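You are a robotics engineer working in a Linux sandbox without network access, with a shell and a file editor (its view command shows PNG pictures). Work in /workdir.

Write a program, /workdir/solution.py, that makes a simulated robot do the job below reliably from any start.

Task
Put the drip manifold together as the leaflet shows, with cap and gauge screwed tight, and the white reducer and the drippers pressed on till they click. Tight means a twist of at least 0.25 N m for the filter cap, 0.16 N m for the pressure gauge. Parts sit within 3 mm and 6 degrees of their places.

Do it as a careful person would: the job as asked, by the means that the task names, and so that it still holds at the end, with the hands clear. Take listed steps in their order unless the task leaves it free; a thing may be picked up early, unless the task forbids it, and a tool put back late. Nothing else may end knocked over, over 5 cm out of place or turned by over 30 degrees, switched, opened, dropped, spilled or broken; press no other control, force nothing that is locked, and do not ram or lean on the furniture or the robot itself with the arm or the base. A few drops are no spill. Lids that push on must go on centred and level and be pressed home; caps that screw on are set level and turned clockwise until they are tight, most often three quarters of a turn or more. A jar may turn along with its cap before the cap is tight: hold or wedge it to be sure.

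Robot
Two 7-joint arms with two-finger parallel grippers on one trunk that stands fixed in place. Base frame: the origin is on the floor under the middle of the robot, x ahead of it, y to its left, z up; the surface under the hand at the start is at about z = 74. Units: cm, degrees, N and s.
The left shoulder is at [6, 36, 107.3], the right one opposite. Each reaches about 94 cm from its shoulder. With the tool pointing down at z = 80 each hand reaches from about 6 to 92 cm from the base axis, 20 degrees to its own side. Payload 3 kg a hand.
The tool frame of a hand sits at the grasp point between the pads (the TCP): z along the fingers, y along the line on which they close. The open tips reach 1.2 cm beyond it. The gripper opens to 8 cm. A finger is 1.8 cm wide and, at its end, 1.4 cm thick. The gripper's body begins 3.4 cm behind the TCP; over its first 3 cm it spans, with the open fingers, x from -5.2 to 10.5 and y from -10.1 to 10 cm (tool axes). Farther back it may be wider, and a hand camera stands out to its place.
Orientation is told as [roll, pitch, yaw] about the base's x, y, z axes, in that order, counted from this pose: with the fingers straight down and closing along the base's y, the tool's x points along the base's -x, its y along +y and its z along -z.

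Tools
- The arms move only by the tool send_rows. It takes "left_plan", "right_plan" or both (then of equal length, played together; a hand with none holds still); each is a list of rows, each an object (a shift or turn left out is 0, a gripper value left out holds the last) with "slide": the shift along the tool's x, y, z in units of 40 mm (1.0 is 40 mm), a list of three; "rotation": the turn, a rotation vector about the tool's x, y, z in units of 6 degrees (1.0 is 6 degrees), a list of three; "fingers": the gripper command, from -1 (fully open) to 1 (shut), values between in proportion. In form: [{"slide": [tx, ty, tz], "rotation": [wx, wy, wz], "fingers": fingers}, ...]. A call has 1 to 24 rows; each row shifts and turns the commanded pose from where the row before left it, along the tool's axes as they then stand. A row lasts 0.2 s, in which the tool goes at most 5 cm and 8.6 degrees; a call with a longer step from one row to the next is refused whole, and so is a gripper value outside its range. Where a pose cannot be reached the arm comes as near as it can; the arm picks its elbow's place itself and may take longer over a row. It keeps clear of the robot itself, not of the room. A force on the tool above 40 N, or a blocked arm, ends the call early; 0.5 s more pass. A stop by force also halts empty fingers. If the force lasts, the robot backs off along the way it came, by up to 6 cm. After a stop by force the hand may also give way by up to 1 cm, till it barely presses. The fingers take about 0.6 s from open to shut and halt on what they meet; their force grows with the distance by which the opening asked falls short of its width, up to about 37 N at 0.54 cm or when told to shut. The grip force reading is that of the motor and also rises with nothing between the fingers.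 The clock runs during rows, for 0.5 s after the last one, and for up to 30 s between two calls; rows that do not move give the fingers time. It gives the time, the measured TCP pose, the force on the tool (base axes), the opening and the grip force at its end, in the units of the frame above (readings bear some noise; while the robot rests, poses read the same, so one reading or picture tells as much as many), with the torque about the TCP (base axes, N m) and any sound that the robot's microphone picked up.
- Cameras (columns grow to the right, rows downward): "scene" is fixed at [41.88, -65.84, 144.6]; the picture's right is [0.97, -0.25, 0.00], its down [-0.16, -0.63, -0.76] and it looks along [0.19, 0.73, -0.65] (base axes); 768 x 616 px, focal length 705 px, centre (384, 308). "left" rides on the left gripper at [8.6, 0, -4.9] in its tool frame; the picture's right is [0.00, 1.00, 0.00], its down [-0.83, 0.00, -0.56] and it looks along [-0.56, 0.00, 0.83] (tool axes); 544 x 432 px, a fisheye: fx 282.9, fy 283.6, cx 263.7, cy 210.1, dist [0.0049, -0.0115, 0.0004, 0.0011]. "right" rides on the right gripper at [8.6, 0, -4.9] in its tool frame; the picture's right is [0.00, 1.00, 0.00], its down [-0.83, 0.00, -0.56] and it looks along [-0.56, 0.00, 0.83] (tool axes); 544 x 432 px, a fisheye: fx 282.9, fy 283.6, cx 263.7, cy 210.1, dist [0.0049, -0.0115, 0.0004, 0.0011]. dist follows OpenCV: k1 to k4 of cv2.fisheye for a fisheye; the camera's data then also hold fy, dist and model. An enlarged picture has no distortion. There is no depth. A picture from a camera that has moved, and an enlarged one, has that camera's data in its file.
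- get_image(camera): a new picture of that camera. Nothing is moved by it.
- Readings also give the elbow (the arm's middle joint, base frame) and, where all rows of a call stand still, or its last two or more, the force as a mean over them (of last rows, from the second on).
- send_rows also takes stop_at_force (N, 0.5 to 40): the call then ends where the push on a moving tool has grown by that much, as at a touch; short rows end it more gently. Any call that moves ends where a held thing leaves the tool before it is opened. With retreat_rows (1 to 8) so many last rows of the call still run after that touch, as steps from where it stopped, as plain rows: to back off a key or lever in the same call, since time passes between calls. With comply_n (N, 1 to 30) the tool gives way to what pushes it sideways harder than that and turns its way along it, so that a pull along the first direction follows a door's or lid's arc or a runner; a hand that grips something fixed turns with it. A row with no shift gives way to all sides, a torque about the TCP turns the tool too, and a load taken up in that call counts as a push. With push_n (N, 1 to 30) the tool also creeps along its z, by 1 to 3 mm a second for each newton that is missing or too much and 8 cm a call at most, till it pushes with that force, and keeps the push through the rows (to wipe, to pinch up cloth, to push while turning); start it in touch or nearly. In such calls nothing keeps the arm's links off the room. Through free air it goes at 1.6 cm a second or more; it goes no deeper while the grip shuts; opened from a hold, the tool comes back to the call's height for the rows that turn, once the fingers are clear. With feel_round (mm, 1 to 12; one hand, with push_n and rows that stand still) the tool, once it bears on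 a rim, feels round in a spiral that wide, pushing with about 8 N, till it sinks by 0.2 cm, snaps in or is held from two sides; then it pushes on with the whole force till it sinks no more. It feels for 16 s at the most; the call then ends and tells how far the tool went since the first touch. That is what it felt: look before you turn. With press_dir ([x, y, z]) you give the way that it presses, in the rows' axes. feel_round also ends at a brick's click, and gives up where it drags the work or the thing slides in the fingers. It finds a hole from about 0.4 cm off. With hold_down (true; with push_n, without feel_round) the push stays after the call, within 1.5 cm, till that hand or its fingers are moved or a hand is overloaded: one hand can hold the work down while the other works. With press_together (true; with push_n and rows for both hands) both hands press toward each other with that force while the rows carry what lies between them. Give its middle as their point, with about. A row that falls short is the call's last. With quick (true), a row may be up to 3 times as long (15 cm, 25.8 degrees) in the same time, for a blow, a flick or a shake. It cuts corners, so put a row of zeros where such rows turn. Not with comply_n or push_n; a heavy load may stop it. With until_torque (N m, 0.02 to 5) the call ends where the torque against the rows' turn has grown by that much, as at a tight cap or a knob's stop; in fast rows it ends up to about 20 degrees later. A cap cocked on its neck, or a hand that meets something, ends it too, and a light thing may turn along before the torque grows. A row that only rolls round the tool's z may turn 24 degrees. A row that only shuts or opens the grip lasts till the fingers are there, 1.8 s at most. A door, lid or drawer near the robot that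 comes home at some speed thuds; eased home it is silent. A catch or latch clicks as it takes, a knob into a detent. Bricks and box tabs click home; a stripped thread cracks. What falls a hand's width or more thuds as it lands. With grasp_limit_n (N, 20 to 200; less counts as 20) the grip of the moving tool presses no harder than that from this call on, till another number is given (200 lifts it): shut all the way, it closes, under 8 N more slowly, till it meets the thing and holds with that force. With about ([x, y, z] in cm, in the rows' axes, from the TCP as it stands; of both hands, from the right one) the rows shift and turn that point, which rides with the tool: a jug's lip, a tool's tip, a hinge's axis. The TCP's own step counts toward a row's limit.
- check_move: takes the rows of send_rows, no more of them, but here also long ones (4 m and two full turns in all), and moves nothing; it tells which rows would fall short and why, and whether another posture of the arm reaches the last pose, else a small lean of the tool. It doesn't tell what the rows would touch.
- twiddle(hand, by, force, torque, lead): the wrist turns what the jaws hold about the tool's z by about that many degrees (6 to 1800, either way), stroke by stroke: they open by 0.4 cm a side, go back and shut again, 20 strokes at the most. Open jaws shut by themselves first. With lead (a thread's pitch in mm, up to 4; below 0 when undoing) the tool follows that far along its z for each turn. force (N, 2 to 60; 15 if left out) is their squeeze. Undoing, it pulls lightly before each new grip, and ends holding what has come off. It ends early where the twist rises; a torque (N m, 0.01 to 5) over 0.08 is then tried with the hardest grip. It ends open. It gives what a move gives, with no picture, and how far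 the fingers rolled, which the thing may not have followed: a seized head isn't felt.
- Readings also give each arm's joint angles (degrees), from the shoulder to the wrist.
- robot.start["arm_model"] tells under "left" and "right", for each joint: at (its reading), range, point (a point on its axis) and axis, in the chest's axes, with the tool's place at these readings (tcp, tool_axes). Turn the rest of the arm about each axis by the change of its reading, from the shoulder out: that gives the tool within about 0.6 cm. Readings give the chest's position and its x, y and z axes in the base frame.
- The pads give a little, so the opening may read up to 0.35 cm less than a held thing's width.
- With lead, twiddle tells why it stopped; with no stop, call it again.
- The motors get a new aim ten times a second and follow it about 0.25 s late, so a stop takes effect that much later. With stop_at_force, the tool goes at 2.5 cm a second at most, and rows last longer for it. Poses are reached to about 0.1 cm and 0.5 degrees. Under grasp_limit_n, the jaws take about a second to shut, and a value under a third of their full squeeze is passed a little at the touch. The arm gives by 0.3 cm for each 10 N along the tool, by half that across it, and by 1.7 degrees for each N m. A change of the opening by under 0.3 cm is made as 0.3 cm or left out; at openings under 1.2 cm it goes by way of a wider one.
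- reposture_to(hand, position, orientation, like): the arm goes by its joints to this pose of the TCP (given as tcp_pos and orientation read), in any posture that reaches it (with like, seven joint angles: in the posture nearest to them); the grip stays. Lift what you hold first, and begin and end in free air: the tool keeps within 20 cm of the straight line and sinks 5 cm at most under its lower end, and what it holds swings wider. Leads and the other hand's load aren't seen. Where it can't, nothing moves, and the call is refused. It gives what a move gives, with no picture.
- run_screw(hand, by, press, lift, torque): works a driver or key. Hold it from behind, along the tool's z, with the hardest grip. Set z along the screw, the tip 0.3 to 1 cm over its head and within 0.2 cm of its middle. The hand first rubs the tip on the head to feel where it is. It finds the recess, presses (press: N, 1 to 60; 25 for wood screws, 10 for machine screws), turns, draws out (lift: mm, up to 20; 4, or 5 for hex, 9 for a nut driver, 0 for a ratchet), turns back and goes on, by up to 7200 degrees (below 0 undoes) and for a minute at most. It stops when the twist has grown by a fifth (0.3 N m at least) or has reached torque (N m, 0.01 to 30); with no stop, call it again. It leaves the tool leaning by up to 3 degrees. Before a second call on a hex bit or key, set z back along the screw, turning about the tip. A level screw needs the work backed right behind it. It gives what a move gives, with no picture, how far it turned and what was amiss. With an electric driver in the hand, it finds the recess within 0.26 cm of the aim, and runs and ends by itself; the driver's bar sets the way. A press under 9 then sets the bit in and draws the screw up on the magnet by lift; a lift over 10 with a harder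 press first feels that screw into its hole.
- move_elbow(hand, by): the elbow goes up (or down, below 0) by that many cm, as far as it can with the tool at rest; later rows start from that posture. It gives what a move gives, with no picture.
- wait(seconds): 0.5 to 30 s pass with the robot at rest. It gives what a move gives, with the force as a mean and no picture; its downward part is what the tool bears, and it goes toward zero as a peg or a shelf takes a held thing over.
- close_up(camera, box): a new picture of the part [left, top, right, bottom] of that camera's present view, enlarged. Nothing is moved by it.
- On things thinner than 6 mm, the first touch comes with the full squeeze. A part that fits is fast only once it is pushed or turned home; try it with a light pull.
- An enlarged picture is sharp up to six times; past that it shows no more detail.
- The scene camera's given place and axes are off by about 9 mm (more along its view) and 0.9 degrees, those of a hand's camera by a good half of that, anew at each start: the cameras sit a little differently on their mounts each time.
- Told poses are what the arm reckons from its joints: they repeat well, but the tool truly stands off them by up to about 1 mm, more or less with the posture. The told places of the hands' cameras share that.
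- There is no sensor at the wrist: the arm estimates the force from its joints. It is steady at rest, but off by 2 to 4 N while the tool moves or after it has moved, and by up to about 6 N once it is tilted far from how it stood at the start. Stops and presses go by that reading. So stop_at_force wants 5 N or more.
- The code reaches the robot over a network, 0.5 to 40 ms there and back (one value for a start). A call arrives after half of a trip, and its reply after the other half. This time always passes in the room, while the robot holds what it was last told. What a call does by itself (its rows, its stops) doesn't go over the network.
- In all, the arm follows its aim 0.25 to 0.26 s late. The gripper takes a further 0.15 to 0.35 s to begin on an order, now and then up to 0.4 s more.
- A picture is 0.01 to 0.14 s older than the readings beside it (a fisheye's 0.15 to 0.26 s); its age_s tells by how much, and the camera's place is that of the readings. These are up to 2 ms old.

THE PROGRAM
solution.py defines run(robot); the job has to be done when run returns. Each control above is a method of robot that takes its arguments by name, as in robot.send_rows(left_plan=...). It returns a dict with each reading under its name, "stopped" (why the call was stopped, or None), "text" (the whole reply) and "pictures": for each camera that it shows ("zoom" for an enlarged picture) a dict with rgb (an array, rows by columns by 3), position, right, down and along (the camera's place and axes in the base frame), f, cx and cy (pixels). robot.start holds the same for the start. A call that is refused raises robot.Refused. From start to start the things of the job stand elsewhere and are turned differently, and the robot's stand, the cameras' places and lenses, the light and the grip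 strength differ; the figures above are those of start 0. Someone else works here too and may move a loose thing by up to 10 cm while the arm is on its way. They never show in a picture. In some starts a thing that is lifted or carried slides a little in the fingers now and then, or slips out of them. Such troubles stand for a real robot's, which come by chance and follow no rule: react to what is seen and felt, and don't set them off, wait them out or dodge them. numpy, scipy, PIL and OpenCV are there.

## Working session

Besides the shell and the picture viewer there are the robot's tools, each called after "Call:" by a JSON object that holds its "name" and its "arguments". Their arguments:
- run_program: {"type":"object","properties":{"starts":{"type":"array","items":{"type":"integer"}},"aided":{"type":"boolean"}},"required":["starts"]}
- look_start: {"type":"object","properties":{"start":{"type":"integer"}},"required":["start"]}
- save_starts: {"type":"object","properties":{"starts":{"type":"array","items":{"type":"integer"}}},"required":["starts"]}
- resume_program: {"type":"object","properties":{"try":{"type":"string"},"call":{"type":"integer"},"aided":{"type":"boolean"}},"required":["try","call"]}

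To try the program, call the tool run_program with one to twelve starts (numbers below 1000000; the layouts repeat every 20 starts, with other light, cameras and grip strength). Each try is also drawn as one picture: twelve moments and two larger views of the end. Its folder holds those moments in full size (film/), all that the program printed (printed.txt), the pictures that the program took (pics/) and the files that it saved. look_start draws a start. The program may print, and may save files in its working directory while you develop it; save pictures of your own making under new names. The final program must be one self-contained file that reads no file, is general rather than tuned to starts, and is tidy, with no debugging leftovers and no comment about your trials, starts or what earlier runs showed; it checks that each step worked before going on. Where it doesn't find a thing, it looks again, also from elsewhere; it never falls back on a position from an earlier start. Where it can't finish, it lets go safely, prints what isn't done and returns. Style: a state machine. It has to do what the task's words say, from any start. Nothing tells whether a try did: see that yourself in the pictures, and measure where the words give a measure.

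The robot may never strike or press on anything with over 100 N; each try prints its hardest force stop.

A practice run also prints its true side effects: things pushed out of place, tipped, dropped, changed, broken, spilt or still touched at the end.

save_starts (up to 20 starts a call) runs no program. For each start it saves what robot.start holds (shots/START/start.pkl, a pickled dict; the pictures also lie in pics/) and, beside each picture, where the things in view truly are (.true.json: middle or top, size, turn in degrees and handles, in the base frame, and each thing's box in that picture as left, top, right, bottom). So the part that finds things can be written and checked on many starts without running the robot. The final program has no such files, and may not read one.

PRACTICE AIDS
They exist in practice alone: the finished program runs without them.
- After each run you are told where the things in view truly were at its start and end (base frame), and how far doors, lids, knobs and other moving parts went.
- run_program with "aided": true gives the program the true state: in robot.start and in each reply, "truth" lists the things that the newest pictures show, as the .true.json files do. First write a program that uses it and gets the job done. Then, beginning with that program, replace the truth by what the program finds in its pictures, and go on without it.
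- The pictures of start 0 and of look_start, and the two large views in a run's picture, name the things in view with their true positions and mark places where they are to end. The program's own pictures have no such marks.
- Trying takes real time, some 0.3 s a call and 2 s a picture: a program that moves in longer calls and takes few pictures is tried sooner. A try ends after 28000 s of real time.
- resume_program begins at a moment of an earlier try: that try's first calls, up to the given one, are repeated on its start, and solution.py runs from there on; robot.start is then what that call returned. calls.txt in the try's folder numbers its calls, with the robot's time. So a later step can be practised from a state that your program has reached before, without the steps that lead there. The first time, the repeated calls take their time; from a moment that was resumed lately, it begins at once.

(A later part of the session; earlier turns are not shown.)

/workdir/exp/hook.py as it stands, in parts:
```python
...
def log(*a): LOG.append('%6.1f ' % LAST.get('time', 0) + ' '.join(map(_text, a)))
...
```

```bash
cd /workdir; cat > lg.sh <<'EOF'
#!/bin/bash
# lg.sh run [width]: compact log
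sed 's/ J\[[^]]*\]//' /workdir/runs/$1/log.txt | grep -v '\[pic' | cut -c1-${2:-175}
EOF
chmod +x lg.sh; ./lg.sh 025_start0 | grep -E 'stroke|PROFILE|bears|==|check|HEARD|PRINT|in hand [01]|grip 0'
```

```text
   3.4 == CHOOSE gauge
   3.4 == LOOK gauge
   7.0 == PICK gauge
  15.0 grip 0.0 L [59.99 18.54 76.54] y-0 t0 F[ 0.7  0.8 -0.1] M[0.01 0.06 0.21] w4.13
  17.1 == BRING gauge
  20.9 in hand 0.81 [ 0.17  0.02 -0.1 ] turn 2.5 [0.15 0.02 0.82] [ 0.04  0.01 -1.  ]
  24.7 bears at 0.52
  24.7 == SCREW gauge
  31.4 stroke 190 total 190 L [73.96 10.82 82.34] y-115 t2 F[0.9 1.  0.2] M[-0.26 -0.07  0.01] w4.13 stopped in row 3 (left hand): the torque grew by the amount asked; the
  34.3 stroke 70 total 260 L [73.92 10.89 82.28] y175 t2 F[2.6 2.8 3.1] M[-0.09  0.06  0.03] w4.13 
  45.9 grip 0.0 L [73.95 10.72 82.52] y75 t0 F[ 4.4 -0.2 -1.9] M[-0.29  0.03 -0.04] w4.13
  54.1 stroke 222 total 482 L [74.08 10.95 82.44] y-148 t0 F[-0.8  0.8 -0.3] M[-0.19 -0.18  0.04] w4.13 stopped in row 8 (left hand): the torque grew by the amount asked; the
  56.2 stroke 37 total 520 L [74.1  10.85 82.42] y175 t0 F[6.1 1.7 1.1] M[-0.28 -0.06 -0.17] w4.13 
  68.0 grip 0.0 L [73.96 10.76 82.34] y75 t0 F[ 4.8  1.3 -0.7] M[-0.22  0.01  0.  ] w4.13
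  76.4 stroke 260 total 780 L [74.08 10.84 82.25] y175 t0 F[ 7.1 -0.3 -0.7] M[-0.4   0.1  -0.15] w4.13 
  88.3 grip 0.0 L [73.97 10.72 82.23] y75 t0 F[ 4.3 -0.9 -1.6] M[-0.19 -0.02 -0.06] w4.13
  96.7 stroke 260 total 1040 L [74.08 10.86 82.11] y175 t0 F[ 6.9  0.7 -0.8] M[-0.25  0.09  0.01] w4.13 
 108.5 grip 0.0 L [73.98 10.76 82.15] y75 t-0 F[ 3.7  0.7 -1.1] M[-0.25 -0.01 -0.12] w4.13
 116.9 stroke 259 total 1299 L [73.85 10.88 81.94] y175 t-0 F[-1.7  3.5 -0.3] M[-0.1   0.02  0.41] w4.13 
 128.8 grip 0.0 L [73.99 10.81 82.03] y75 t0 F[ 4.4 -0.3 -0.7] M[-0.34 -0.03 -0.06] w4.13
 130.4 stroke 22 total 1321 L [73.99 10.78 81.95] y53 t0 F[ 0.2  0.8 -0.9] M[-0.22 -0.09 -0.08] w4.17 stopped in row 6 (left hand): the torque grew by the amount asked; the
 140.2 stroke 237 total 1558 L [73.79 10.91 81.72] y176 t-0 F[-3.1  4.3  1. ] M[-0.15 -0.11  0.6 ] w4.13 
 152.2 grip 0.0 L [73.96 10.74 82.05] y74 t-0 F[ 4.5 -0.3 -1.8] M[-0.29  0.01 -0.09] w4.13
 161.0 stroke 259 total 1817 L [73.88 10.86 81.85] y175 t0 F[ 1.3  2.6 -0.3] M[-0.09  0.01  0.36] w4.13 
 173.1 grip 0.0 L [73.94 10.75 82.08] y74 t0 F[ 4.2 -0.5 -1. ] M[-0.19 -0.06 -0.09] w4.13
 174.3 stroke 7 total 1824 L [73.98 10.8  82.06] y68 t-0 F[-0.7  1.3  0.1] M[-0.35 -0.13 -0.24] w4.13 stopped in row 4 (left hand): the torque grew by the amount asked; the
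 175.5 stroke 9 total 1833 L [74.   10.85 82.06] y59 t-0 F[-0.2 -0.9 -0.3] M[-0.08  0.05 -0.06] w4.13 stopped in row 4 (left hand): the torque grew by the amount asked; the
 177.0 PROFILE gauge 0 L [74.01 10.85 82.06] y59 t-0 F[-0.1  0.4 -0.4] M[-0.08  0.03 -0.06] w4.13
 178.3 PROFILE 1 0.1 L [74.   10.85 82.06] y59 t-0 F[ 3.2  0.7 -0.3] M[-0.07  0.03  0.19] w4.13
 179.6 PROFILE 2 1.3 L [74.   10.85 82.06] y58 t0 F[ 5.   1.3 -0.2] M[-0.27  0.13  0.34] w4.13
 181.0 PROFILE 3 2.3 L [74.   10.85 82.06] y57 t0 F[ 5.2  1.5 -0.6] M[-0.26  0.11  0.31] w4.13
 182.3 PROFILE 4 3.3 L [74.   10.85 82.06] y56 t-0 F[ 5.7  2.2 -0.5] M[-0.31  0.16  0.37] w4.13
 183.6 PROFILE 6 5.2 L [74.   10.84 82.06] y54 t0 F[ 5.   0.4 -1.1] M[-0.06 -0.02  0.31] w4.13
 184.9 PROFILE 8 6.8 L [73.96 10.8  82.07] y52 t0 F[ 2.8  0.6 -0.4] M[-0.1  -0.13  0.43] w4.13
 186.2 PROFILE 11 9.7 L [74.   10.84 82.07] y49 t0 F[ 5.4  1.2 -0.3] M[-0.34  0.06  0.51] w4.13
 187.5 PROFILE 14 13.2 L [73.93 10.78 82.07] y46 t0 F[ 4.3 -0.8  0.1] M[-0.13  0.04  0.38] w4.13
 188.8 PROFILE 18 17.3 L [73.88 10.77 82.08] y42 t0 F[1.5 0.7 0.7] M[-0.09  0.23  0.28] w4.13
 190.2 PROFILE 24 23.2 L [73.88 10.79 82.08] y36 t0 F[ 3.2  2.  -1.1] M[-0.16  0.15  0.33] w4.13
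 191.5 PROFILE 32 31.3 L [73.85 10.79 82.08] y28 t-0 F[ 1.1  1.7 -1. ] M[-0.06  0.07  0.35] w4.13
 192.8 PROFILE 40 39.5 L [73.85 10.81 82.08] y19 t0 F[ 1.8  0.1 -0.9] M[-0.21  0.19  0.21] w4.13
 194.3 PROFILE rest L [73.85 10.81 82.08] y19 t0 F[ 1.8  0.1 -0.9] M[-0.19  0.21  0.15] w4.13
 196.4 == CHECK gauge
 198.5 check 0.76 [0.   0.04 0.16] lean 2.7
 198.5 == CHOOSE cap
 198.5 == LOOK cap
 206.0 == PICK cap
 215.1 grip 0.0 L [65.31  5.86 76.69] y180 t-0 F[0.9 0.5 1.6] M[-0.08  0.08  0.03] w4.80
 217.3 == BRING cap
 223.9 in hand 0.99 [ 0.05 -0.02  0.05] turn 2.6 [ 0.02 -0.02  0.74] [ 0.04 -0.   -1.  ]
 229.5 bears at 0.63
 229.5 == SCREW cap
 233.7 stroke 120 total 120 L [73.93 17.04 84.12] y-151 t1 F[4.6 1.1 3.7] M[-0.2   0.    0.19] w4.80 
 240.9 grip 0.0 L [73.9  17.1  84.09] y-31 t0 F[1.3 3.3 0.3] M[-0.34 -0.08  0.  ] w4.80
 245.0 stroke 120 total 240 L [74.05 17.08 84.03] y-150 t0 F[7.6 3.9 2. ] M[-0.35  0.01 -0.11] w4.80 
 252.3 grip 0.0 L [73.94 17.09 83.95] y-30 t-0 F[ 2.1  4.  -0.7] M[-0.28 -0.01 -0.19] w4.80
 256.6 stroke 120 total 360 L [74.04 17.1  83.91] y-151 t0 F[7.5 4.  1.2] M[-0.3  -0.09 -0.08] w4.80 
 263.8 grip 0.0 L [73.87 17.12 84.  ] y-31 t-0 F[-0.2  3.8 -1.2] M[-0.25 -0.28 -0.12] w4.80
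 267.9 stroke 119 total 479 L [74.08 17.12 83.92] y-150 t0 F[5.  3.5 1.5] M[-0.26 -0.11 -0.2 ] w4.80 
 275.2 grip 0.0 L [73.92 17.11 83.89] y-31 t0 F[ 1.4  3.4 -1.1] M[-0.26 -0.12  0.05] w4.80
 279.7 stroke 120 total 599 L [74.07 17.12 83.87] y-150 t0 F[7.6 3.8 1.4] M[-0.49  0.11  0.  ] w4.80 
 287.0 grip 0.0 L [73.91 17.11 83.83] y-31 t0 F[ 4.3  2.6 -1.5] M[-0.21 -0.08 -0.09] w4.84
 291.3 stroke 120 total 719 L [74.05 17.09 83.78] y-150 t0 F[5.4 2.7 0.3] M[-0.14 -0.1  -0.13] w4.80 
 298.8 grip 0.0 L [73.91 17.09 83.72] y-31 t-0 F[ 5.1  2.  -1.2] M[-0.28 -0.11 -0.15] w4.84
 302.9 stroke 120 total 839 L [74.03 17.11 83.65] y-151 t0 F[6.4 1.1 2.3] M[-0.1  -0.11  0.12] w4.80 
 310.3 grip 0.0 L [73.94 17.09 83.73] y-30 t-0 F[ 5.5  0.6 -0.1] M[ 0.1  -0.03 -0.02] w4.80
 314.6 stroke 120 total 959 L [74.02 17.1  83.68] y-151 t0 F[ 8.7 -0.1 -0.8] M[-0.16  0.06 -0.06] w4.80 
 321.7 grip 0.0 L [73.89 17.12 83.64] y-30 t-0 F[ 2.2  4.1 -0.9] M[-0.21  0.15  0.07] w4.80
 326.0 stroke 120 total 1079 L [74.08 17.13 83.56] y-150 t0 F[6.6 2.7 0.3] M[-0.2  -0.09  0.24] w4.80 
 333.2 grip 0.0 L [73.9  17.1  83.55] y-31 t0 F[ 4.5  1.9 -1.2] M[-0.08 -0.05  0.21] w4.84
 337.6 stroke 94 total 1173 L [73.95 17.03 83.32] y-125 t-0 F[ 2.8 -0.4 -0.6] M[ 0.07  0.3  -0.15] w4.95 stopped in row 15 (left hand): the torque grew by the amount asked; th
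 338.8 stroke 8 total 1181 L [73.84 16.92 83.33] y-133 t0 F[-1.6 -0.4  0.8] M[-0.17  0.21 -0.12] w4.95 stopped in row 4 (left hand): the torque grew by the amount asked; the
 345.6 grip 0.0 L [73.83 17.14 83.56] y-31 t-0 F[ 2.   3.8 -1.4] M[-0.12  0.09 -0.14] w4.91
 347.1 PROFILE cap 0 L [73.83 17.14 83.56] y-31 t-0 F[ 2.1  3.7 -1.1] M[-0.1   0.11 -0.14] w4.91
 348.4 PROFILE 1 0.3 L [73.83 17.14 83.56] y-31 t-0 F[ 1.9  3.9 -1.1] M[-0.27  0.14  0.18] w4.91
 349.7 PROFILE 2 1.1 L [73.83 17.14 83.56] y-32 t-0 F[ 1.4  5.5 -1.8] M[-0.14 -0.11  0.14] w4.91
 351.1 PROFILE 3 2.5 L [73.83 17.14 83.56] y-34 t-0 F[ 2.6  4.3 -0.3] M[-0.09  0.07  0.22] w4.91
 352.4 PROFILE 4 3.2 L [73.83 17.15 83.56] y-34 t-0 F[ 2.9  4.  -0.4] M[-0.15  0.12  0.34] w4.91
 353.7 PROFILE 6 5.0 L [73.84 17.15 83.56] y-36 t-0 F[ 3.2  5.  -0.4] M[-0.12  0.22  0.43] w4.91
 355.0 PROFILE 8 6.9 L [73.82 17.17 83.56] y-38 t-0 F[-0.4  7.3  0.5] M[-0.15  0.19  0.51] w4.91
 356.3 PROFILE 11 9.9 L [73.89 17.13 83.59] y-41 t-0 F[ 4.4  4.6 -1.6] M[-0.36  0.17  0.69] w4.95
 357.6 PROFILE 14 12.9 L [73.84 17.19 83.58] y-44 t0 F[0.1 6.  0.7] M[-0.08  0.    0.56] w4.95
 358.9 PROFILE 18 17.2 L [73.93 17.14 83.57] y-48 t0 F[2.7 4.4 0.3] M[-0.22 -0.09  0.36] w4.95
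 360.2 PROFILE 24 23.2 L [73.94 17.14 83.58] y-54 t0 F[3.2 5.2 0.7] M[-0.25  0.03  0.24] w4.91
 361.5 PROFILE 32 31.1 L [73.95 17.16 83.59] y-62 t0 F[ 1.7  6.1 -0.9] M[-0.19 -0.05  0.54] w4.84
 362.9 PROFILE 40 38.7 L [73.93 17.19 83.6 ] y-70 t0 F[ 3.5  4.7 -1.8] M[-0.03 -0.03  0.5 ] w4.95
 364.4 PROFILE rest L [73.93 17.19 83.6 ] y-70 t0 F[ 3.8  4.7 -2. ] M[-0.04  0.02  0.53] w4.95
 366.2 == CHECK cap
 368.3 check 0.84 [0.11 0.05 0.09] lean 0.6
 368.3 == CHOOSE 
 368.3 == FINISH 
 373.8 PRINT The manifold is put together.
```

```bash
cd /workdir && ./lg.sh 025_start5 | grep -E 'stroke|PROFILE|bears|==|check|HEARD|PRINT|in hand [01]|chosen|planned' | cut -c1-150
```

```text
   3.4 chosen filter BRING left c2.6 [81.45 36.66 79.7 ] y0 t-0 l-0 w4.70 span2.70 seat left t0 c2.6 n1
   3.4 == LOOK filter
  37.7 planned filter BRING left c2.6 [81.56 36.73 79.65] y0 t0 l-0 w4.70 span2.70 seat left t0 c2.6 n1
  37.7 == PICK filter
  49.9 == BRING filter
  53.5 in hand 0.94 [-0.24 -0.01  0.09] turn 0.3 [-0.28  0.    2.79] [-0. -0. -1.]
  60.0 bears at -0.18
  60.0 == LET_GO filter
  62.7 == CHECK filter
  64.8 check 1.00 [-0.   -0.01 -0.26] lean 0.5
  64.8 == CHOOSE seal
  64.8 chosen seal SET_DOWN left c0.0 [67.97 27.2  77.03] y-0 t0 l0 w6.95 span4.95 
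  64.8 == LOOK seal
  68.2 planned seal SET_DOWN left c0.0 [67.98 27.2  77.12] y-0 t0 l0 w6.95 span4.95 
  68.2 == PICK seal
  81.7 == SET_DOWN seal
  92.0 == CHOOSE gauge
  92.0 chosen gauge BRING left c8.9 [70.18 -8.15 76.6 ] y-0 t-8 l0 w6.16 span4.16 seat left t-8 c8.9 n6
  92.0 == LOOK gauge
  95.8 planned gauge BRING left c8.9 [70.21 -8.17 76.6 ] y-0 t-8 l0 w6.16 span4.16 seat left t-8 c8.9 n6
  95.8 == PICK gauge
 105.9 == BRING gauge
 108.9 in hand 0.94 [ 0.42  0.   -0.19] turn 3.0 [0.62 0.   0.95] [-0.09  0.01 -1.  ]
 114.4 bears at 0.52
 114.4 == SCREW gauge
 116.7 stroke 50 total 50 L [79.07  0.27 82.47] y-80 t-5 F[-1.9  2.4  5.2] M[ 0.07  0.36 -0.14] w4.14 
 125.2 stroke 50 total 100 L [78.98  0.76 82.54] y-81 t-8 F[-1.1 -0.8  3. ] M[ 0.28  0.29 -0.05] w4.11 
 132.9 stroke 50 total 150 L [78.99  0.78 82.48] y-81 t-8 F[-1.   1.9  2.5] M[-0.08  0.22 -0.15] w4.14 
 140.7 stroke 50 total 200 L [78.99  0.74 82.46] y-81 t-8 F[-1.1  1.2  4.1] M[0.04 0.13 0.  ] w4.14 
 148.8 stroke 50 total 250 L [79.01  0.74 82.39] y-81 t-8 F[-1.7  1.3  4.7] M[-0.06  0.23  0.07] w4.14 
 157.5 stroke 50 total 300 L [79.    0.78 82.44] y-81 t-8 F[ 1.  -0.1  1.2] M[ 0.19  0.41 -0.08] w4.11 stopped in row 9 (left hand): the torque grew b
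 165.4 stroke 50 total 350 L [79.02  0.72 82.35] y-81 t-8 F[-3.   0.2  5.4] M[0.08 0.26 0.17] w4.11 
 173.8 stroke 50 total 400 L [79.02  0.74 82.34] y-81 t-8 F[0.5 0.1 0.9] M[ 0.33  0.15 -0.07] w4.14 stopped in row 9 (left hand): the torque grew by t
 181.5 stroke 50 total 450 L [79.    0.74 82.3 ] y-81 t-8 F[-0.7  0.7  3.6] M[0.07 0.25 0.07] w4.14 
 190.4 stroke 50 total 500 L [78.98  0.81 82.26] y-81 t-8 F[-1.6  0.3  3.6] M[0.13 0.11 0.09] w4.11 
 199.1 stroke 50 total 550 L [78.98  0.75 82.21] y-81 t-8 F[-1.8  1.8  4.7] M[ 0.05  0.42 -0.03] w4.11 
 207.1 stroke 50 total 600 L [78.98  0.75 82.21] y-81 t-8 F[ 0.5 -0.2  4.9] M[ 0.19  0.32 -0.19] w4.14 
 215.0 stroke 50 total 649 L [78.99  0.74 82.22] y-81 t-8 F[-0.8  0.1  5.5] M[-0.03  0.29 -0.09] w4.14 
 223.3 stroke 50 total 699 L [78.99  0.74 82.18] y-81 t-8 F[-0.2 -1.8  4.2] M[0.31 0.39 0.01] w4.14 
 230.9 stroke 50 total 749 L [79.02  0.73 82.11] y-81 t-8 F[-0.4  0.2  4.3] M[ 0.2   0.36 -0.07] w4.14 
 239.1 stroke 50 total 799 L [79.01  0.71 82.2 ] y-81 t-8 F[-1.2  1.1  4.8] M[-0.04  0.3  -0.1 ] w4.11 
 247.0 stroke 50 total 850 L [79.01  0.75 82.13] y-81 t-8 F[-1.9  0.8  5.5] M[ 0.14  0.3  -0.09] w4.14 
 254.9 stroke 50 total 900 L [78.97  0.77 82.05] y-81 t-8 F[-1.3  1.6  4.2] M[ 0.04 -0.01  0.03] w4.16 
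 262.6 stroke 50 total 950 L [78.98  0.74 82.05] y-81 t-8 F[-1.3 -1.1  3.6] M[ 0.07  0.35 -0.01] w4.14 
 270.8 stroke 50 total 999 L [79.    0.74 82.01] y-81 t-8 F[-0.9 -1.4  4. ] M[0.16 0.34 0.08] w4.11 
 278.9 stroke 50 total 1050 L [79.01  0.72 82.03] y-81 t-8 F[-0.6 -1.7  4. ] M[0.29 0.28 0.02] w4.14 
 286.4 stroke 24 total 1073 L [79.05  0.72 81.99] y-55 t-8 F[ 0.  -1.1  0.3] M[ 0.13  0.01 -0.2 ] w4.16 stopped in row 5 (left hand): the torque grew 
 288.1 stroke 25 total 1098 L [79.01  0.72 81.95] y-80 t-8 F[-0.6 -1.4  5.1] M[0.07 0.33 0.18] w4.16 
 294.8 stroke 3 total 1101 L [79.11  0.72 81.92] y-34 t-8 F[ 1.4 -0.7  0.3] M[ 0.12  0.21 -0.1 ] w4.14 stopped in row 3 (left hand): the torque grew b
 297.1 stroke 46 total 1148 L [78.98  0.74 81.82] y-80 t-8 F[-0.5 -2.1  3.5] M[0.17 0.16 0.47] w4.16 
 305.0 stroke 50 total 1197 L [79.    0.72 81.92] y-80 t-8 F[ 0.3 -1.2  3.9] M[0.05 0.11 0.4 ] w4.16 
 311.5 stroke 6 total 1203 L [79.07  0.75 81.99] y-37 t-8 F[2.  1.  1.6] M[-0.09  0.27 -0.14] w4.16 stopped in row 4 (left hand): the torque grew by t
 313.6 stroke 43 total 1246 L [79.    0.75 81.89] y-80 t-8 F[0.9 0.5 4.5] M[0.1  0.33 0.32] w4.16 
 320.8 stroke 21 total 1267 L [79.02  0.78 81.89] y-52 t-8 F[ 1.2 -2.   0.7] M[ 0.12  0.26 -0.26] w4.14 stopped in row 5 (left hand): the torque grew 
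 323.4 stroke 28 total 1295 L [79.03  0.63 81.79] y-80 t-8 F[-0.5 -0.7  4.6] M[-0.03  0.3   0.24] w4.16 
 331.2 stroke 50 total 1345 L [79.02  0.66 81.88] y-80 t-8 F[-1.1 -1.2  3.3] M[0.09 0.16 0.32] w4.16 
 339.2 stroke 50 total 1395 L [79.02  0.69 81.83] y-81 t-8 F[-3.  -1.2  2.9] M[0.22 0.09 0.18] w4.16 
 347.7 stroke 49 total 1445 L [79.03  0.68 81.89] y-80 t-8 F[-1.7 -1.1  4.9] M[0.14 0.13 0.22] w4.16 
 355.0 stroke 15 total 1460 L [79.07  0.72 81.98] y-46 t-8 F[2.  1.5 0.6] M[ 0.    0.35 -0.2 ] w4.14 stopped in row 5 (left hand): the torque grew by 
 357.3 stroke 34 total 1494 L [79.03  0.61 81.9 ] y-80 t-8 F[-4.3 -2.5  4.6] M[0.1  0.04 0.34] w4.16 
 365.7 stroke 50 total 1544 L [79.01  0.69 81.9 ] y-80 t-8 F[0.4 1.  3.9] M[-0.01  0.22  0.24] w4.16 
 372.6 stroke 4 total 1548 L [79.08  0.74 82.  ] y-35 t-8 F[ 1.5 -0.6  1.2] M[ 0.09  0.25 -0.01] w4.14 stopped in row 3 (left hand): the torque grew b
 375.7 stroke 45 total 1593 L [79.01  0.72 81.87] y-80 t-8 F[ 0.1 -0.9  3. ] M[0.09 0.08 0.39] w4.16 
 382.6 stroke 6 total 1598 L [79.11  0.71 81.91] y-37 t-8 F[1.5 0.  0.1] M[ 0.13  0.25 -0.15] w4.14 stopped in row 3 (left hand): the torque grew by t
 385.0 stroke 36 total 1634 L [79.02  0.73 81.81] y-73 t-8 F[ 1.6 -0.8  1.5] M[ 0.06  0.11 -0.14] w4.16 stopped in row 8 (left hand): the torque grew 
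 392.9 stroke 50 total 1684 L [79.02  0.69 81.81] y-80 t-8 F[-0.4 -2.4  3.8] M[0.04 0.23 0.22] w4.16 
 402.0 stroke 49 total 1733 L [79.02  0.7  81.91] y-80 t-8 F[-2.2 -1.4  3.7] M[-0.03  0.12  0.24] w4.16 
 409.6 stroke 28 total 1762 L [79.08  0.66 81.9 ] y-59 t-8 F[ 4.  -1.7  1.3] M[ 0.    0.19 -0.23] w4.16 stopped in row 6 (left hand): the torque grew 
 411.2 stroke 21 total 1782 L [79.03  0.78 81.82] y-80 t-8 F[ 0.1 -1.   5.4] M[0.11 0.14 0.4 ] w4.16 
 419.0 stroke 50 total 1832 L [79.    0.67 81.86] y-80 t-8 F[-0.4 -1.7  5.4] M[0.17 0.39 0.23] w4.16 
 426.1 stroke 27 total 1859 L [79.05  0.73 81.94] y-57 t-8 F[ 1.5 -2.6  0.4] M[ 0.04  0.16 -0.12] w4.16 stopped in row 6 (left hand): the torque grew 
 428.2 stroke 22 total 1881 L [79.03  0.69 81.9 ] y-80 t-8 F[-1.6 -1.5  3.6] M[0.02 0.04 0.37] w4.16 
 436.3 stroke 49 total 1930 L [79.04  0.65 81.89] y-80 t-8 F[ 0.6 -1.   4.7] M[0.05 0.16 0.4 ] w4.16 
 443.5 stroke 32 total 1962 L [79.05  0.69 81.88] y-62 t-8 F[ 3.2 -0.2 -0.4] M[-0.1   0.33 -0.34] w4.16 stopped in row 7 (left hand): the torque grew 
 450.0 stroke 2 total 1964 L [79.08  0.75 81.96] y-33 t-8 F[0.6 0.2 0. ] M[ 0.11  0.15 -0.12] w4.14 stopped in row 3 (left hand): the torque grew by t
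 451.5 PROFILE gauge 0 L [79.08  0.75 81.96] y-33 t-8 F[ 1.3 -0.6 -0.6] M[ 0.15  0.12 -0.1 ] w4.11
 452.9 PROFILE 1 0.6 L [79.08  0.75 81.96] y-34 t-8 F[ 4.7 -2.4 -0.3] M[0.07 0.22 0.31] w4.11
 454.2 PROFILE 2 1.3 L [79.08  0.75 81.96] y-34 t-8 F[ 5.  -3.2  0.2] M[0.15 0.21 0.32] w4.11
 455.5 PROFILE 3 2.3 L [79.08  0.75 81.96] y-35 t-8 F[ 5.  -3.   0.2] M[0.18 0.23 0.28] w4.11
 456.9 PROFILE 4 3.1 L [79.06  0.75 81.96] y-36 t-8 F[ 5.5 -2.2 -0.6] M[0.16 0.25 0.34] w4.14
 458.2 PROFILE 6 5.1 L [79.06  0.75 81.97] y-38 t-8 F[ 0.2 -1.1  0.7] M[0.27 0.13 0.45] w4.14
 459.5 PROFILE 8 6.8 L [79.07  0.74 81.97] y-40 t-8 F[ 0.8 -2.7  0. ] M[0.35 0.13 0.61] w4.16
 460.9 PROFILE 11 10.2 L [79.04  0.76 81.98] y-43 t-8 F[ 0.7 -1.6  0.7] M[0.17 0.08 0.49] w4.16
 462.2 PROFILE 14 13.2 L [79.03  0.77 81.99] y-46 t-8 F[-0.6 -0.1  1.4] M[0.06 0.12 0.3 ] w4.16
 463.5 PROFILE 18 17.6 L [79.02  0.78 82.  ] y-51 t-8 F[ 0.7 -1.3  1. ] M[0.15 0.22 0.07] w4.11
 464.9 PROFILE 24 23.3 L [79.05  0.72 82.  ] y-56 t-8 F[ 1.1 -1.5  3.8] M[0.22 0.34 0.45] w4.14
 466.2 PROFILE 32 31.4 L [79.03  0.75 82.  ] y-64 t-8 F[-0.4  1.1  4.1] M[-0.04  0.28  0.13] w4.14
 467.5 PROFILE 40 39.1 L [78.99  0.78 82.01] y-72 t-8 F[0.9 0.  4. ] M[-0.01  0.36  0.32] w4.11
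 469.1 PROFILE rest L [78.99  0.78 82.01] y-72 t-8 F[0.9 0.1 4. ] M[-0.01  0.34  0.27] w4.11
 471.2 == CHECK gauge
 473.4 check 0.91 [-0.06  0.11  0.12] lean 2.9
 473.4 == CHOOSE 
 473.4 == FINISH 
 479.4 PRINT The manifold is put together.
```

```bash
cd /workdir && ./lg.sh 025_start15 190 | grep -vE 'in hand fits|== (LOOK|PICK)' | head -150
```

```text
   3.6 == CHOOSE filter
   3.6 chosen green dripper SET_DOWN right c16.6 [ 92.09 -41.71  75.61] y-139 t46 l0 w8.00 span3.93 
  31.0 move R [ 84.15 -41.69  88.94] y-4 t-15 F[-0.3 -0.5  0.9] M[-0.01  0.   -0.03] w8.00  
  31.0   found green dripper 1.00 [ 93.63 -42.36  74.97] [ 0.38 -0.93 -0.  ]
  31.0 sharpen 1.00 [ 0.    0.03 -0.01] turn 0.3 [ 93.63 -42.33  74.96] [ 0.38 -0.93  0.  ]
  31.0 planned green dripper SET_DOWN right c16.8 [ 92.09 -41.69  75.61] y-140 t46 l0 w8.00 span3.91 
  40.0 move R [ 92.03 -41.68  79.13] y-140 t46 F[ 0.4  0.8 -0.4] M[ 0.04  0.2  -0.11] w8.00  
  40.0 sharpen 0.99 [-0.1   0.   -0.05] turn 0.3 [ 93.53 -42.33  74.91] [ 0.38 -0.92 -0.  ]
  41.2 move R [ 91.98 -41.7   78.47] y-140 t46 F[-1.1  1.7  0.9] M[-0.18  0.18 -0.18] w8.00  
  43.7 feel R [ 92.   -41.68  75.66] y-140 t46 F[-0.7 -0.4  1.5] M[-0.05  0.22 -0.01] w8.00 short 0.05 
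  46.4 grip 0.0 R [ 92.05 -41.75  75.6 ] y-139 t46 F[-2.   0.6 -0.2] M[-0.09  0.   -0.16] w3.64
  48.6 move R [ 92.04 -41.72  79.12] y-139 t46 F[ 0.1  0.6 -1.7] M[-0.04  0.03 -0.03] w3.64  
  48.6 == SET_DOWN filter
  55.1 move R [ 50.28 -15.65  77.24] y-72 t46 F[ 0.2 -1.2  0.7] M[ 0.12  0.01 -0.03] w3.64  
  57.4 feel R [ 50.19 -15.71  75.7 ] y-72 t46 F[-0.3 -0.9  1. ] M[ 0.12 -0.02  0.07] w3.64 short 0.05 
  59.3 grip 5.1 R [ 50.19 -15.71  75.71] y-72 t46 F[-0.4 -0.9  1. ] M[ 0.12 -0.02  0.06] w5.14
  61.4 move R [ 50.22 -15.64  80.18] y-72 t46 F[-1.4 -1.4 -0.8] M[ 0.2   0.01 -0.16] w5.14  
  61.4 == CHOOSE filter
  61.4 chosen yellow dripper SET_DOWN right c5.3 [ 68.73 -36.14  75.48] y-0 t-0 l-0 w5.29 span3.78 
  69.1 move R [ 69.36 -36.11  87.03] y-0 t15 F[ 0.7 -2.5  0.9] M[ 0.21  0.   -0.06] w8.00  
  69.1   found red dripper 1.00 [ 77.56 -41.63  74.98] [ 0.96 -0.29 -0.03]
  69.1   found yellow dripper 1.00 [ 68.86 -36.13  75.05] [ 0.46  0.89 -0.04]
  69.1 sharpen 0.99 [-0.02 -0.    0.01] turn 1.5 [ 68.84 -36.14  75.05] [ 0.45  0.89 -0.01]
  69.1 planned yellow dripper SET_DOWN right c5.3 [ 68.7  -36.14  75.45] y-0 t-0 l-0 w5.29 span3.78 
  72.2 move R [ 68.63 -36.12  78.92] y-0 t0 F[ 0.1 -0.6 -0.5] M[ 0.02 -0.15  0.07] w5.20  
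  72.2 sharpen 1.00 [-0.08  0.03  0.01] turn 0.4 [ 68.76 -36.11  75.06] [ 0.46  0.89 -0.01]
  73.5 move R [ 68.63 -36.15  78.31] y-0 t0 F[0.6 0.5 0.1] M[-0.05  0.05  0.07] w5.20  
  76.0 feel R [ 68.58 -36.12  75.47] y-0 t0 F[0.  0.5 0.2] M[ 0.   -0.06  0.03] w5.20 short 0.04 
  77.5 grip 0.0 R [ 68.57 -36.12  75.49] y-0 t0 F[-0.1  0.6  0.2] M[-0.01 -0.06  0.03] w2.90
  79.7 move R [ 68.55 -36.12  78.97] y-0 t0 F[ 0.1 -0.3 -1.7] M[ 0.05  0.   -0.06] w2.89  
  79.7 == SET_DOWN filter
  83.2 move R [49.81 -2.88 77.  ] y-33 t-0 F[-0.1 -1.4 -0.1] M[ 0.18 -0.01 -0.03] w2.89  
  85.5 feel R [49.87 -2.85 75.49] y-33 t-0 F[-0.5 -1.3  3.6] M[ 0.13 -0.08  0.09] w2.89 short 0.11 
  87.4 grip 4.4 R [49.91 -2.81 75.51] y-33 t-0 F[-0.4  0.3  0.6] M[-0.01 -0.16 -0.01] w4.39
  89.5 move R [49.91 -2.81 79.97] y-33 t-0 F[ 1.9  0.2 -0.2] M[ 0.06  0.09 -0.08] w4.39  
  89.5 == CHOOSE reducer
  89.5 chosen reducer SET_DOWN left c0.8 [76.94 37.55 75.41] y-130 t0 l0 w4.20 span2.80 
  93.8 move R [ 62.93 -49.99  97.94] y-0 t0 F[ 0.  -0.2 -0.6] M[ 0.03 -0.09  0.08] w7.99  
  98.9 move L [76.77 37.16 87.37] y-119 t15 F[0.7 1.2 0.1] M[-0.29  0.08  0.27] w8.00  
  98.9   found reducer 0.94 [76.91 37.59 75.37] [ 0.64  0.77 -0.04]
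  98.9 sharpen 0.76 [0.04 0.01 0.02] turn 0.4 [76.95 37.6  75.39] [ 0.64  0.77 -0.05]
  98.9 planned reducer SET_DOWN left c0.6 [76.89 37.52 75.4 ] y50 t0 l0 w4.20 span2.80 
 106.2 move L [76.86 37.56 78.83] y50 t-0 F[ 2.6 -1.1  1.8] M[-0.08  0.34  0.3 ] w4.20  
 106.2 sharpen 0.85 [0.05 0.14 0.09] turn 1.2 [77.   37.74 75.49] [ 0.64  0.77 -0.07]
 107.5 move L [76.94 37.64 78.31] y50 t-0 F[ 0.3 -1.4  1.1] M[0.09 0.07 0.29] w4.20  
 110.0 feel L [76.93 37.58 75.37] y51 t0 F[2.7 0.8 3.4] M[-0.18  0.31  0.26] w4.20 short 0.09 
 111.5 grip 0.0 L [76.93 37.57 75.37] y51 t0 F[2.7 0.9 3.7] M[-0.18  0.32  0.27] w2.69
 113.6 move L [76.91 37.66 78.85] y51 t0 F[ 0.4 -0.8 -2.7] M[-0.03  0.03  0.18] w2.69  
 113.6 == SET_DOWN reducer
 117.4 move L [52.81  8.94 77.03] y0 t-2 F[ 1.6 -0.2 -0.5] M[0.1  0.28 0.41] w2.69  
 119.7 feel L [52.83  9.01 75.47] y-0 t-2 F[ 0.9 -1.2 -0.5] M[-0.01  0.15  0.37] w2.69 short 0.07 
 121.6 grip 4.2 L [52.85  9.01 75.57] y-0 t-2 F[ 0.7 -1.6 -0.9] M[-0.01  0.08  0.4 ] w4.19
 123.7 move L [52.89  9.01 80.04] y-0 t-2 F[ 0.7 -0.3 -1.7] M[-0.01  0.13  0.21] w4.19  
 123.7 == CHOOSE reducer
 123.7 chosen reducer HAND_OVER right c1.4 [50.6   9.01 75.69] y-0 t0 l0 w5.20 span3.20 seat left t0 c1.2 n1
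 127.8 move L [63.1  50.   97.88] y-0 t-0 F[1.5 0.1 0.1] M[-0.06  0.14  0.24] w7.99  OFF 0.16 0.4
 132.5 move R [53.35  9.1  87.56] y14 t15 F[ 1.3 -1.9  1.4] M[ 0.11  0.02 -0.07] w7.99  
 132.5   found gauge 1.00 [62.89 -1.81 75.6 ] [-0.  0.  1.]
 132.5   found yellow dripper 1.00 [50.2  -2.51 75.02] [ 0.95  0.3  -0.05]
 132.5   found reducer 0.99 [53.04  8.99 75.37] [ 1.    0.   -0.07]
 132.5 sharpen 0.80 [ 0.02  0.02 -0.06] turn 2.2 [53.06  9.01 75.31] [ 0.99  0.01 -0.11]
 132.5 planned reducer HAND_OVER right c1.8 [50.67  8.99 75.57] y0 t0 l0 w5.20 span3.20 seat left t0 c1.2 n1
 135.4 move R [50.68  8.97 79.12] y1 t0 F[-0.5 -1.9  0.8] M[ 0.18 -0.1  -0.05] w5.19  
 135.4 sharpen 0.82 [-0.   -0.01  0.05] turn 2.3 [53.05  8.99 75.36] [ 1.    0.   -0.07]
 136.7 move R [50.6   9.02 78.45] y0 t-0 F[ 0.5 -0.4  1.5] M[0.18 0.05 0.12] w5.19  
 139.2 feel R [50.61  9.   75.59] y0 t-0 F[0.2 0.4 0.5] M[ 0.08  0.08 -0.03] w5.19 short 0.06 
 140.9 grip 0.0 R [50.61  8.99 75.59] y-0 t-0 F[ 0.8 -0.6  1.3] M[ 0.2   0.11 -0.04] w3.13
 143.0 move R [50.59  8.95 79.06] y-0 t-0 F[ 0.8 -0.5 -1.1] M[0.1  0.06 0.02] w3.12  
 143.0 == HAND_OVER reducer
 147.6 move R [48.06 -0.   81.02] y90 t-47 F[-1.4 -2.  -1.1] M[ 0.2   0.03 -0.04] w3.11  
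 147.6 in hand 0.98 [ 0.04 -0.   -0.04] turn 1.6 [-2.41  0.01  0.2 ] [-1.   -0.    0.05]
 152.2 move L [48.16  9.08 89.61] y-90 t-46 F[ 2.9 -0.5  1.3] M[-0.03  0.39  0.05] w4.18  
 153.6 move L [48.08  6.59 87.25] y-90 t-46 F[0.2 0.4 1.8] M[0.11 0.21 0.31] w4.18  
 153.6 by taker 0.75 [ 0.09 -0.05  0.04] turn 0.7
 155.8 move L [48.2   3.88 84.76] y-90 t-46 F[ 2.1 -0.1  3.3] M[0.16 0.08 0.15] w4.18  
 158.1 feel L [48.2   2.19 83.11] y-90 t-46 F[1.2 0.6 3. ] M[0.11 0.24 0.16] w4.18 short 0.06 
 159.8 grip 0.0 L [48.13  2.19 83.12] y-90 t-46 F[-0.2 -0.4  2.4] M[0.32 0.12 0.02] w2.76
 160.9 grip 5.3 R [48.07 -0.   81.02] y90 t-47 F[-1.8 -1.1  0.1] M[ 0.12 -0.02 -0.01] w5.32
 163.5 move R [48.05 -5.93 86.42] y90 t-47 F[-1.   0.7  0. ] M[-0.03  0.16 -0.03] w5.32  
 168.0 move R [ 63.19 -50.01  97.82] y0 t0 F[-0.9 -0.5  0.1] M[ 0.19 -0.13 -0.06] w8.00  OFF 0.26 0.5
 170.3 untwist R [ 63.03 -49.99  98.03] y-0 t0 F[ 0.7 -1.5 -1. ] M[ 0.21  0.06 -0.01] w8.00
 170.3 == BRING reducer
 174.2 move L [79.05  7.98 86.5 ] y-36 t0 F[0.5 0.1 0.6] M[0.02 0.15 0.18] w2.76  
 174.2 in hand 0.75 [-0.11 -0.01  0.15] turn 0.4 [-0.1  -0.01  0.76] [-0.    0.01 -1.  ]
 175.7 move L [79.06  7.95 85.71] y-36 t0 F[ 0.4 -0.1  0.5] M[-0.21  0.22  0.33] w2.76  
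 178.4 feel L [79.08  7.96 83.4 ] y-36 t0 F[1.9 1.4 1.4] M[-0.34  0.28  0.27] w2.76 short 0.41 stopped in row 10 (left hand): the force on the tool changed by as muc
 179.5 feel L [79.09  7.94 83.39] y-36 t0 F[2.3 1.3 1.8] M[-0.35  0.46  0.19] w2.76 short 0.41 stopped in row 3 (left hand): the force on the tool changed by as much
 179.5 bears at 0.17
 179.5 == PRESS reducer
 180.8 grip 0.0 L [79.09  7.94 83.39] y-36 t0 F[2.4 1.3 1.2] M[-0.33  0.47  0.19] w2.73
 181.7 press 0.7 height 0.15 L [79.11  7.94 83.37] y-36 t0 F[-3.2  3.8 12.8] M[-0.21  0.55  0.09] w2.73 
 182.4 press 0.9 height 0.14 L [79.12  7.94 83.36] y-36 t0 F[-4.8  4.3 15.9] M[-0.19  0.57  0.09] w2.73 
 183.1 press 1.2 height 0.13 L [79.13  7.93 83.35] y-36 t0 F[-6.7  5.1 20.5] M[-0.18  0.65  0.08] w2.73 
   HEARD snap at 183.8
 183.8 press 1.4 height 0.05 L [79.07  7.96 83.27] y-36 t-0 F[-10.1   6.8  22.3] M[-0.31  0.69  0.14] w2.73 
 186.0 grip 3.6 L [79.04  7.98 83.27] y-36 t-0 F[2.8 1.  0.5] M[-0.37  0.43  0.15] w3.63
 186.0 == CHECK reducer
 188.3 move L [79.07  7.93 88.76] y-36 t-0 F[ 1.   0.8 -1.9] M[-0.05  0.23  0.28] w3.63  
 188.3 check 0.80 [-0.01  0.02 -0.07] lean 0.2
 188.3 == CHOOSE green dripper
 188.3 chosen green dripper HAND_OVER left c3.4 [ 48.24 -15.    75.34] y-0 t0 l0 w2.78 span0.78 seat right t0 c2.4 n1
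 192.3 move L [ 50.42 -14.88  86.99] y11 t15 F[2.  0.1 1.3] M[-0.05  0.1   0.14] w7.98  
 192.3   found red dripper 1.00 [62.29 -8.8  74.97] [ 0.98 -0.2  -0.02]
 192.3   found green dripper 1.00 [ 50.22 -15.68  74.95] [ 0.99 -0.14 -0.01]
 192.3   found yellow dripper 1.00 [50.29 -2.55 75.  ] [ 0.94  0.33 -0.  ]
 192.3 sharpen 0.97 [-0.02  0.02  0.02] turn 0.6 [ 50.2  -15.67  74.97] [ 0.99 -0.14 -0.  ]
 192.3 planned green dripper HAND_OVER left c3.4 [ 48.5  -15.43  75.34] y-8 t0 l0 w2.78 span0.78 seat right t0 c2.4 n1
 195.3 move L [ 48.58 -15.39  78.88] y-8 t0 F[-0.4  0.6  1.8] M[-0.11  0.14  0.3 ] w2.78  
 195.3 sharpen 0.94 [0.08 0.   0.02] turn 0.6 [ 50.28 -15.67  74.99] [ 0.99 -0.14  0.01]
 196.6 move L [ 48.6  -15.4   78.29] y-8 t0 F[ 3.1 -0.1  0.5] M[-0.13  0.3   0.33] w2.78  
 199.1 feel L [ 48.59 -15.37  75.35] y-8 t-0 F[3.5 0.2 3.6] M[-0.04  0.53  0.15] w2.76 short 0.06 
 201.0 grip 0.0 L [ 48.54 -15.42  75.35] y-8 t-0 F[3.2 0.6 1.6] M[0.01 0.34 0.23] w0.65
 203.1 move L [ 48.51 -15.41  78.76] y-8 t-0 F[ 1.8 -0.4 -0.3] M[0.12 0.29 0.21] w0.65  
 203.1 == HAND_OVER green dripper
 207.5 move L [48.   -0.01 81.  ] y-90 t-45 F[ 1.9 -0.7  1.8] M[0.05 0.13 0.11] w0.65  
 207.5 in hand 1.00 [-0.04  0.02 -0.08] turn 2.5 [-1.8   0.02  0.29] [-1.    0.01 -0.05]
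 212.2 move R [48.07 -7.47 88.23] y90 t-43 F[-1.  -1.3  0.7] M[ 0.15 -0.02 -0.03] w3.40  
 213.5 move R [48.04 -5.06 85.73] y90 t-43 F[-1.4 -0.6 -0.1] M[0.17 0.07 0.07] w3.40  
 213.5 by taker 0.92 [-0.07  0.13  0.01] turn 1.2
 214.9 move R [47.93 -3.43 84.28] y90 t-43 F[-0.8 -0.5 -0.2] M[0.17 0.09 0.05] w3.40  
 217.2 feel R [47.95 -1.82 82.61] y91 t-42 F[-0.1 -0.4  2.9] M[-0.03  0.1   0.  ] w3.40 short 0.07 
 218.9 grip 0.0 R [47.94 -1.82 82.62] y91 t-42 F[-0.4 -0.2  3.1] M[-0.05  0.12 -0.01] w1.90
 220.1 grip 2.9 L [48.   -0.02 81.  ] y-90 t-45 F[ 0.9 -1.   2.2] M[0.13 0.27 0.21] w2.85
 222.4 move L [48.08  5.61 86.7 ] y-90 t-45 F[ 2.  -1.5  0.6] M[-0.06  0.18  0.08] w2.85  
 226.9 move L [63.15 49.93 98.12] y-0 t-0 F[ 2.1 -0.8  0.3] M[0.09 0.22 0.3 ] w8.00  OFF 0.20 0.2
 226.9 == BRING green dripper
 230.7 move R [ 81.25 -17.79  84.01] y28 t0 F[0.5 0.4 0.8] M[0.13 0.13 0.02] w1.89  OFF 0.18 0.1
 230.7 in hand 0.96 [-0.08  0.    0.06] turn 0.1 [-0.02  0.    0.79] [ 0.  0. -1.]
 232.2 move R [ 81.21 -18.06  83.14] y28 t0 F[ 0.1  0.4 -0.1] M[ 0.02 -0.05  0.08] w1.89  
 233.9 feel R [ 81.28 -18.    82.19] y28 t0 F[ 0.6 -0.3 -0.6] M[ 0.09  0.1  -0.14] w1.89 short 1.15 stopped in row 6 (right hand): the force on the tool changed by as muc
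 235.7 feel R [ 81.26 -17.96  81.37] y28 t0 F[0.5 0.3 2.4] M[0.13 0.06 0.01] w1.89 short 0.33 stopped in row 6 (right hand): the force on the tool changed by as muc
 236.6 feel R [ 81.25 -17.98  81.36] y29 t-0 F[-0.3  1.2  5.8] M[0.14 0.09 0.03] w1.89 short 0.32 
 236.6 bears at 0.12
 236.6 == PRESS green dripper
 237.9 grip 0.0 R [ 81.27 -17.96  81.36] y29 t-0 F[-1.7  0.2  5.6] M[0.15 0.11 0.02] w1.86
 238.8 press 0.7 height 0.09 R [ 81.28 -17.95  81.33] y29 t-0 F[-5.7 -0.4 16.1] M[0.12 0.17 0.01] w1.89 
   HEARD snap at 239.5
 239.5 press 0.9 height -0.00 R [ 81.24 -17.94  81.24] y29 t-0 F[-9.5 -2.1 19.2] M[ 0.24  0.25 -0.01] w1.89 
 241.7 grip 2.8 R [ 81.24 -17.94  81.25] y29 t-0 F[ 1.2 -1.6  0.4] M[0.28 0.17 0.  ] w2.79
 241.7 == CHECK green dripper
 243.8 move R [ 81.23 -17.98  85.22] y29 t-0 F[ 0.7 -2.1  0.3] M[ 0.27  0.06 -0.07] w2.79  
 243.8 check 1.03 [ 0.01  0.05 -0.05] lean 0.5
 243.8 == CHOOSE 
 243.8 == FINISH 
 249.2 move R [ 63.05 -50.08  97.98] y0 t-0 F[ 0.3 -1.1 -0.1] M[0.08 0.12 0.04] w7.96  
 249.2 PRINT The manifold is put together.
```

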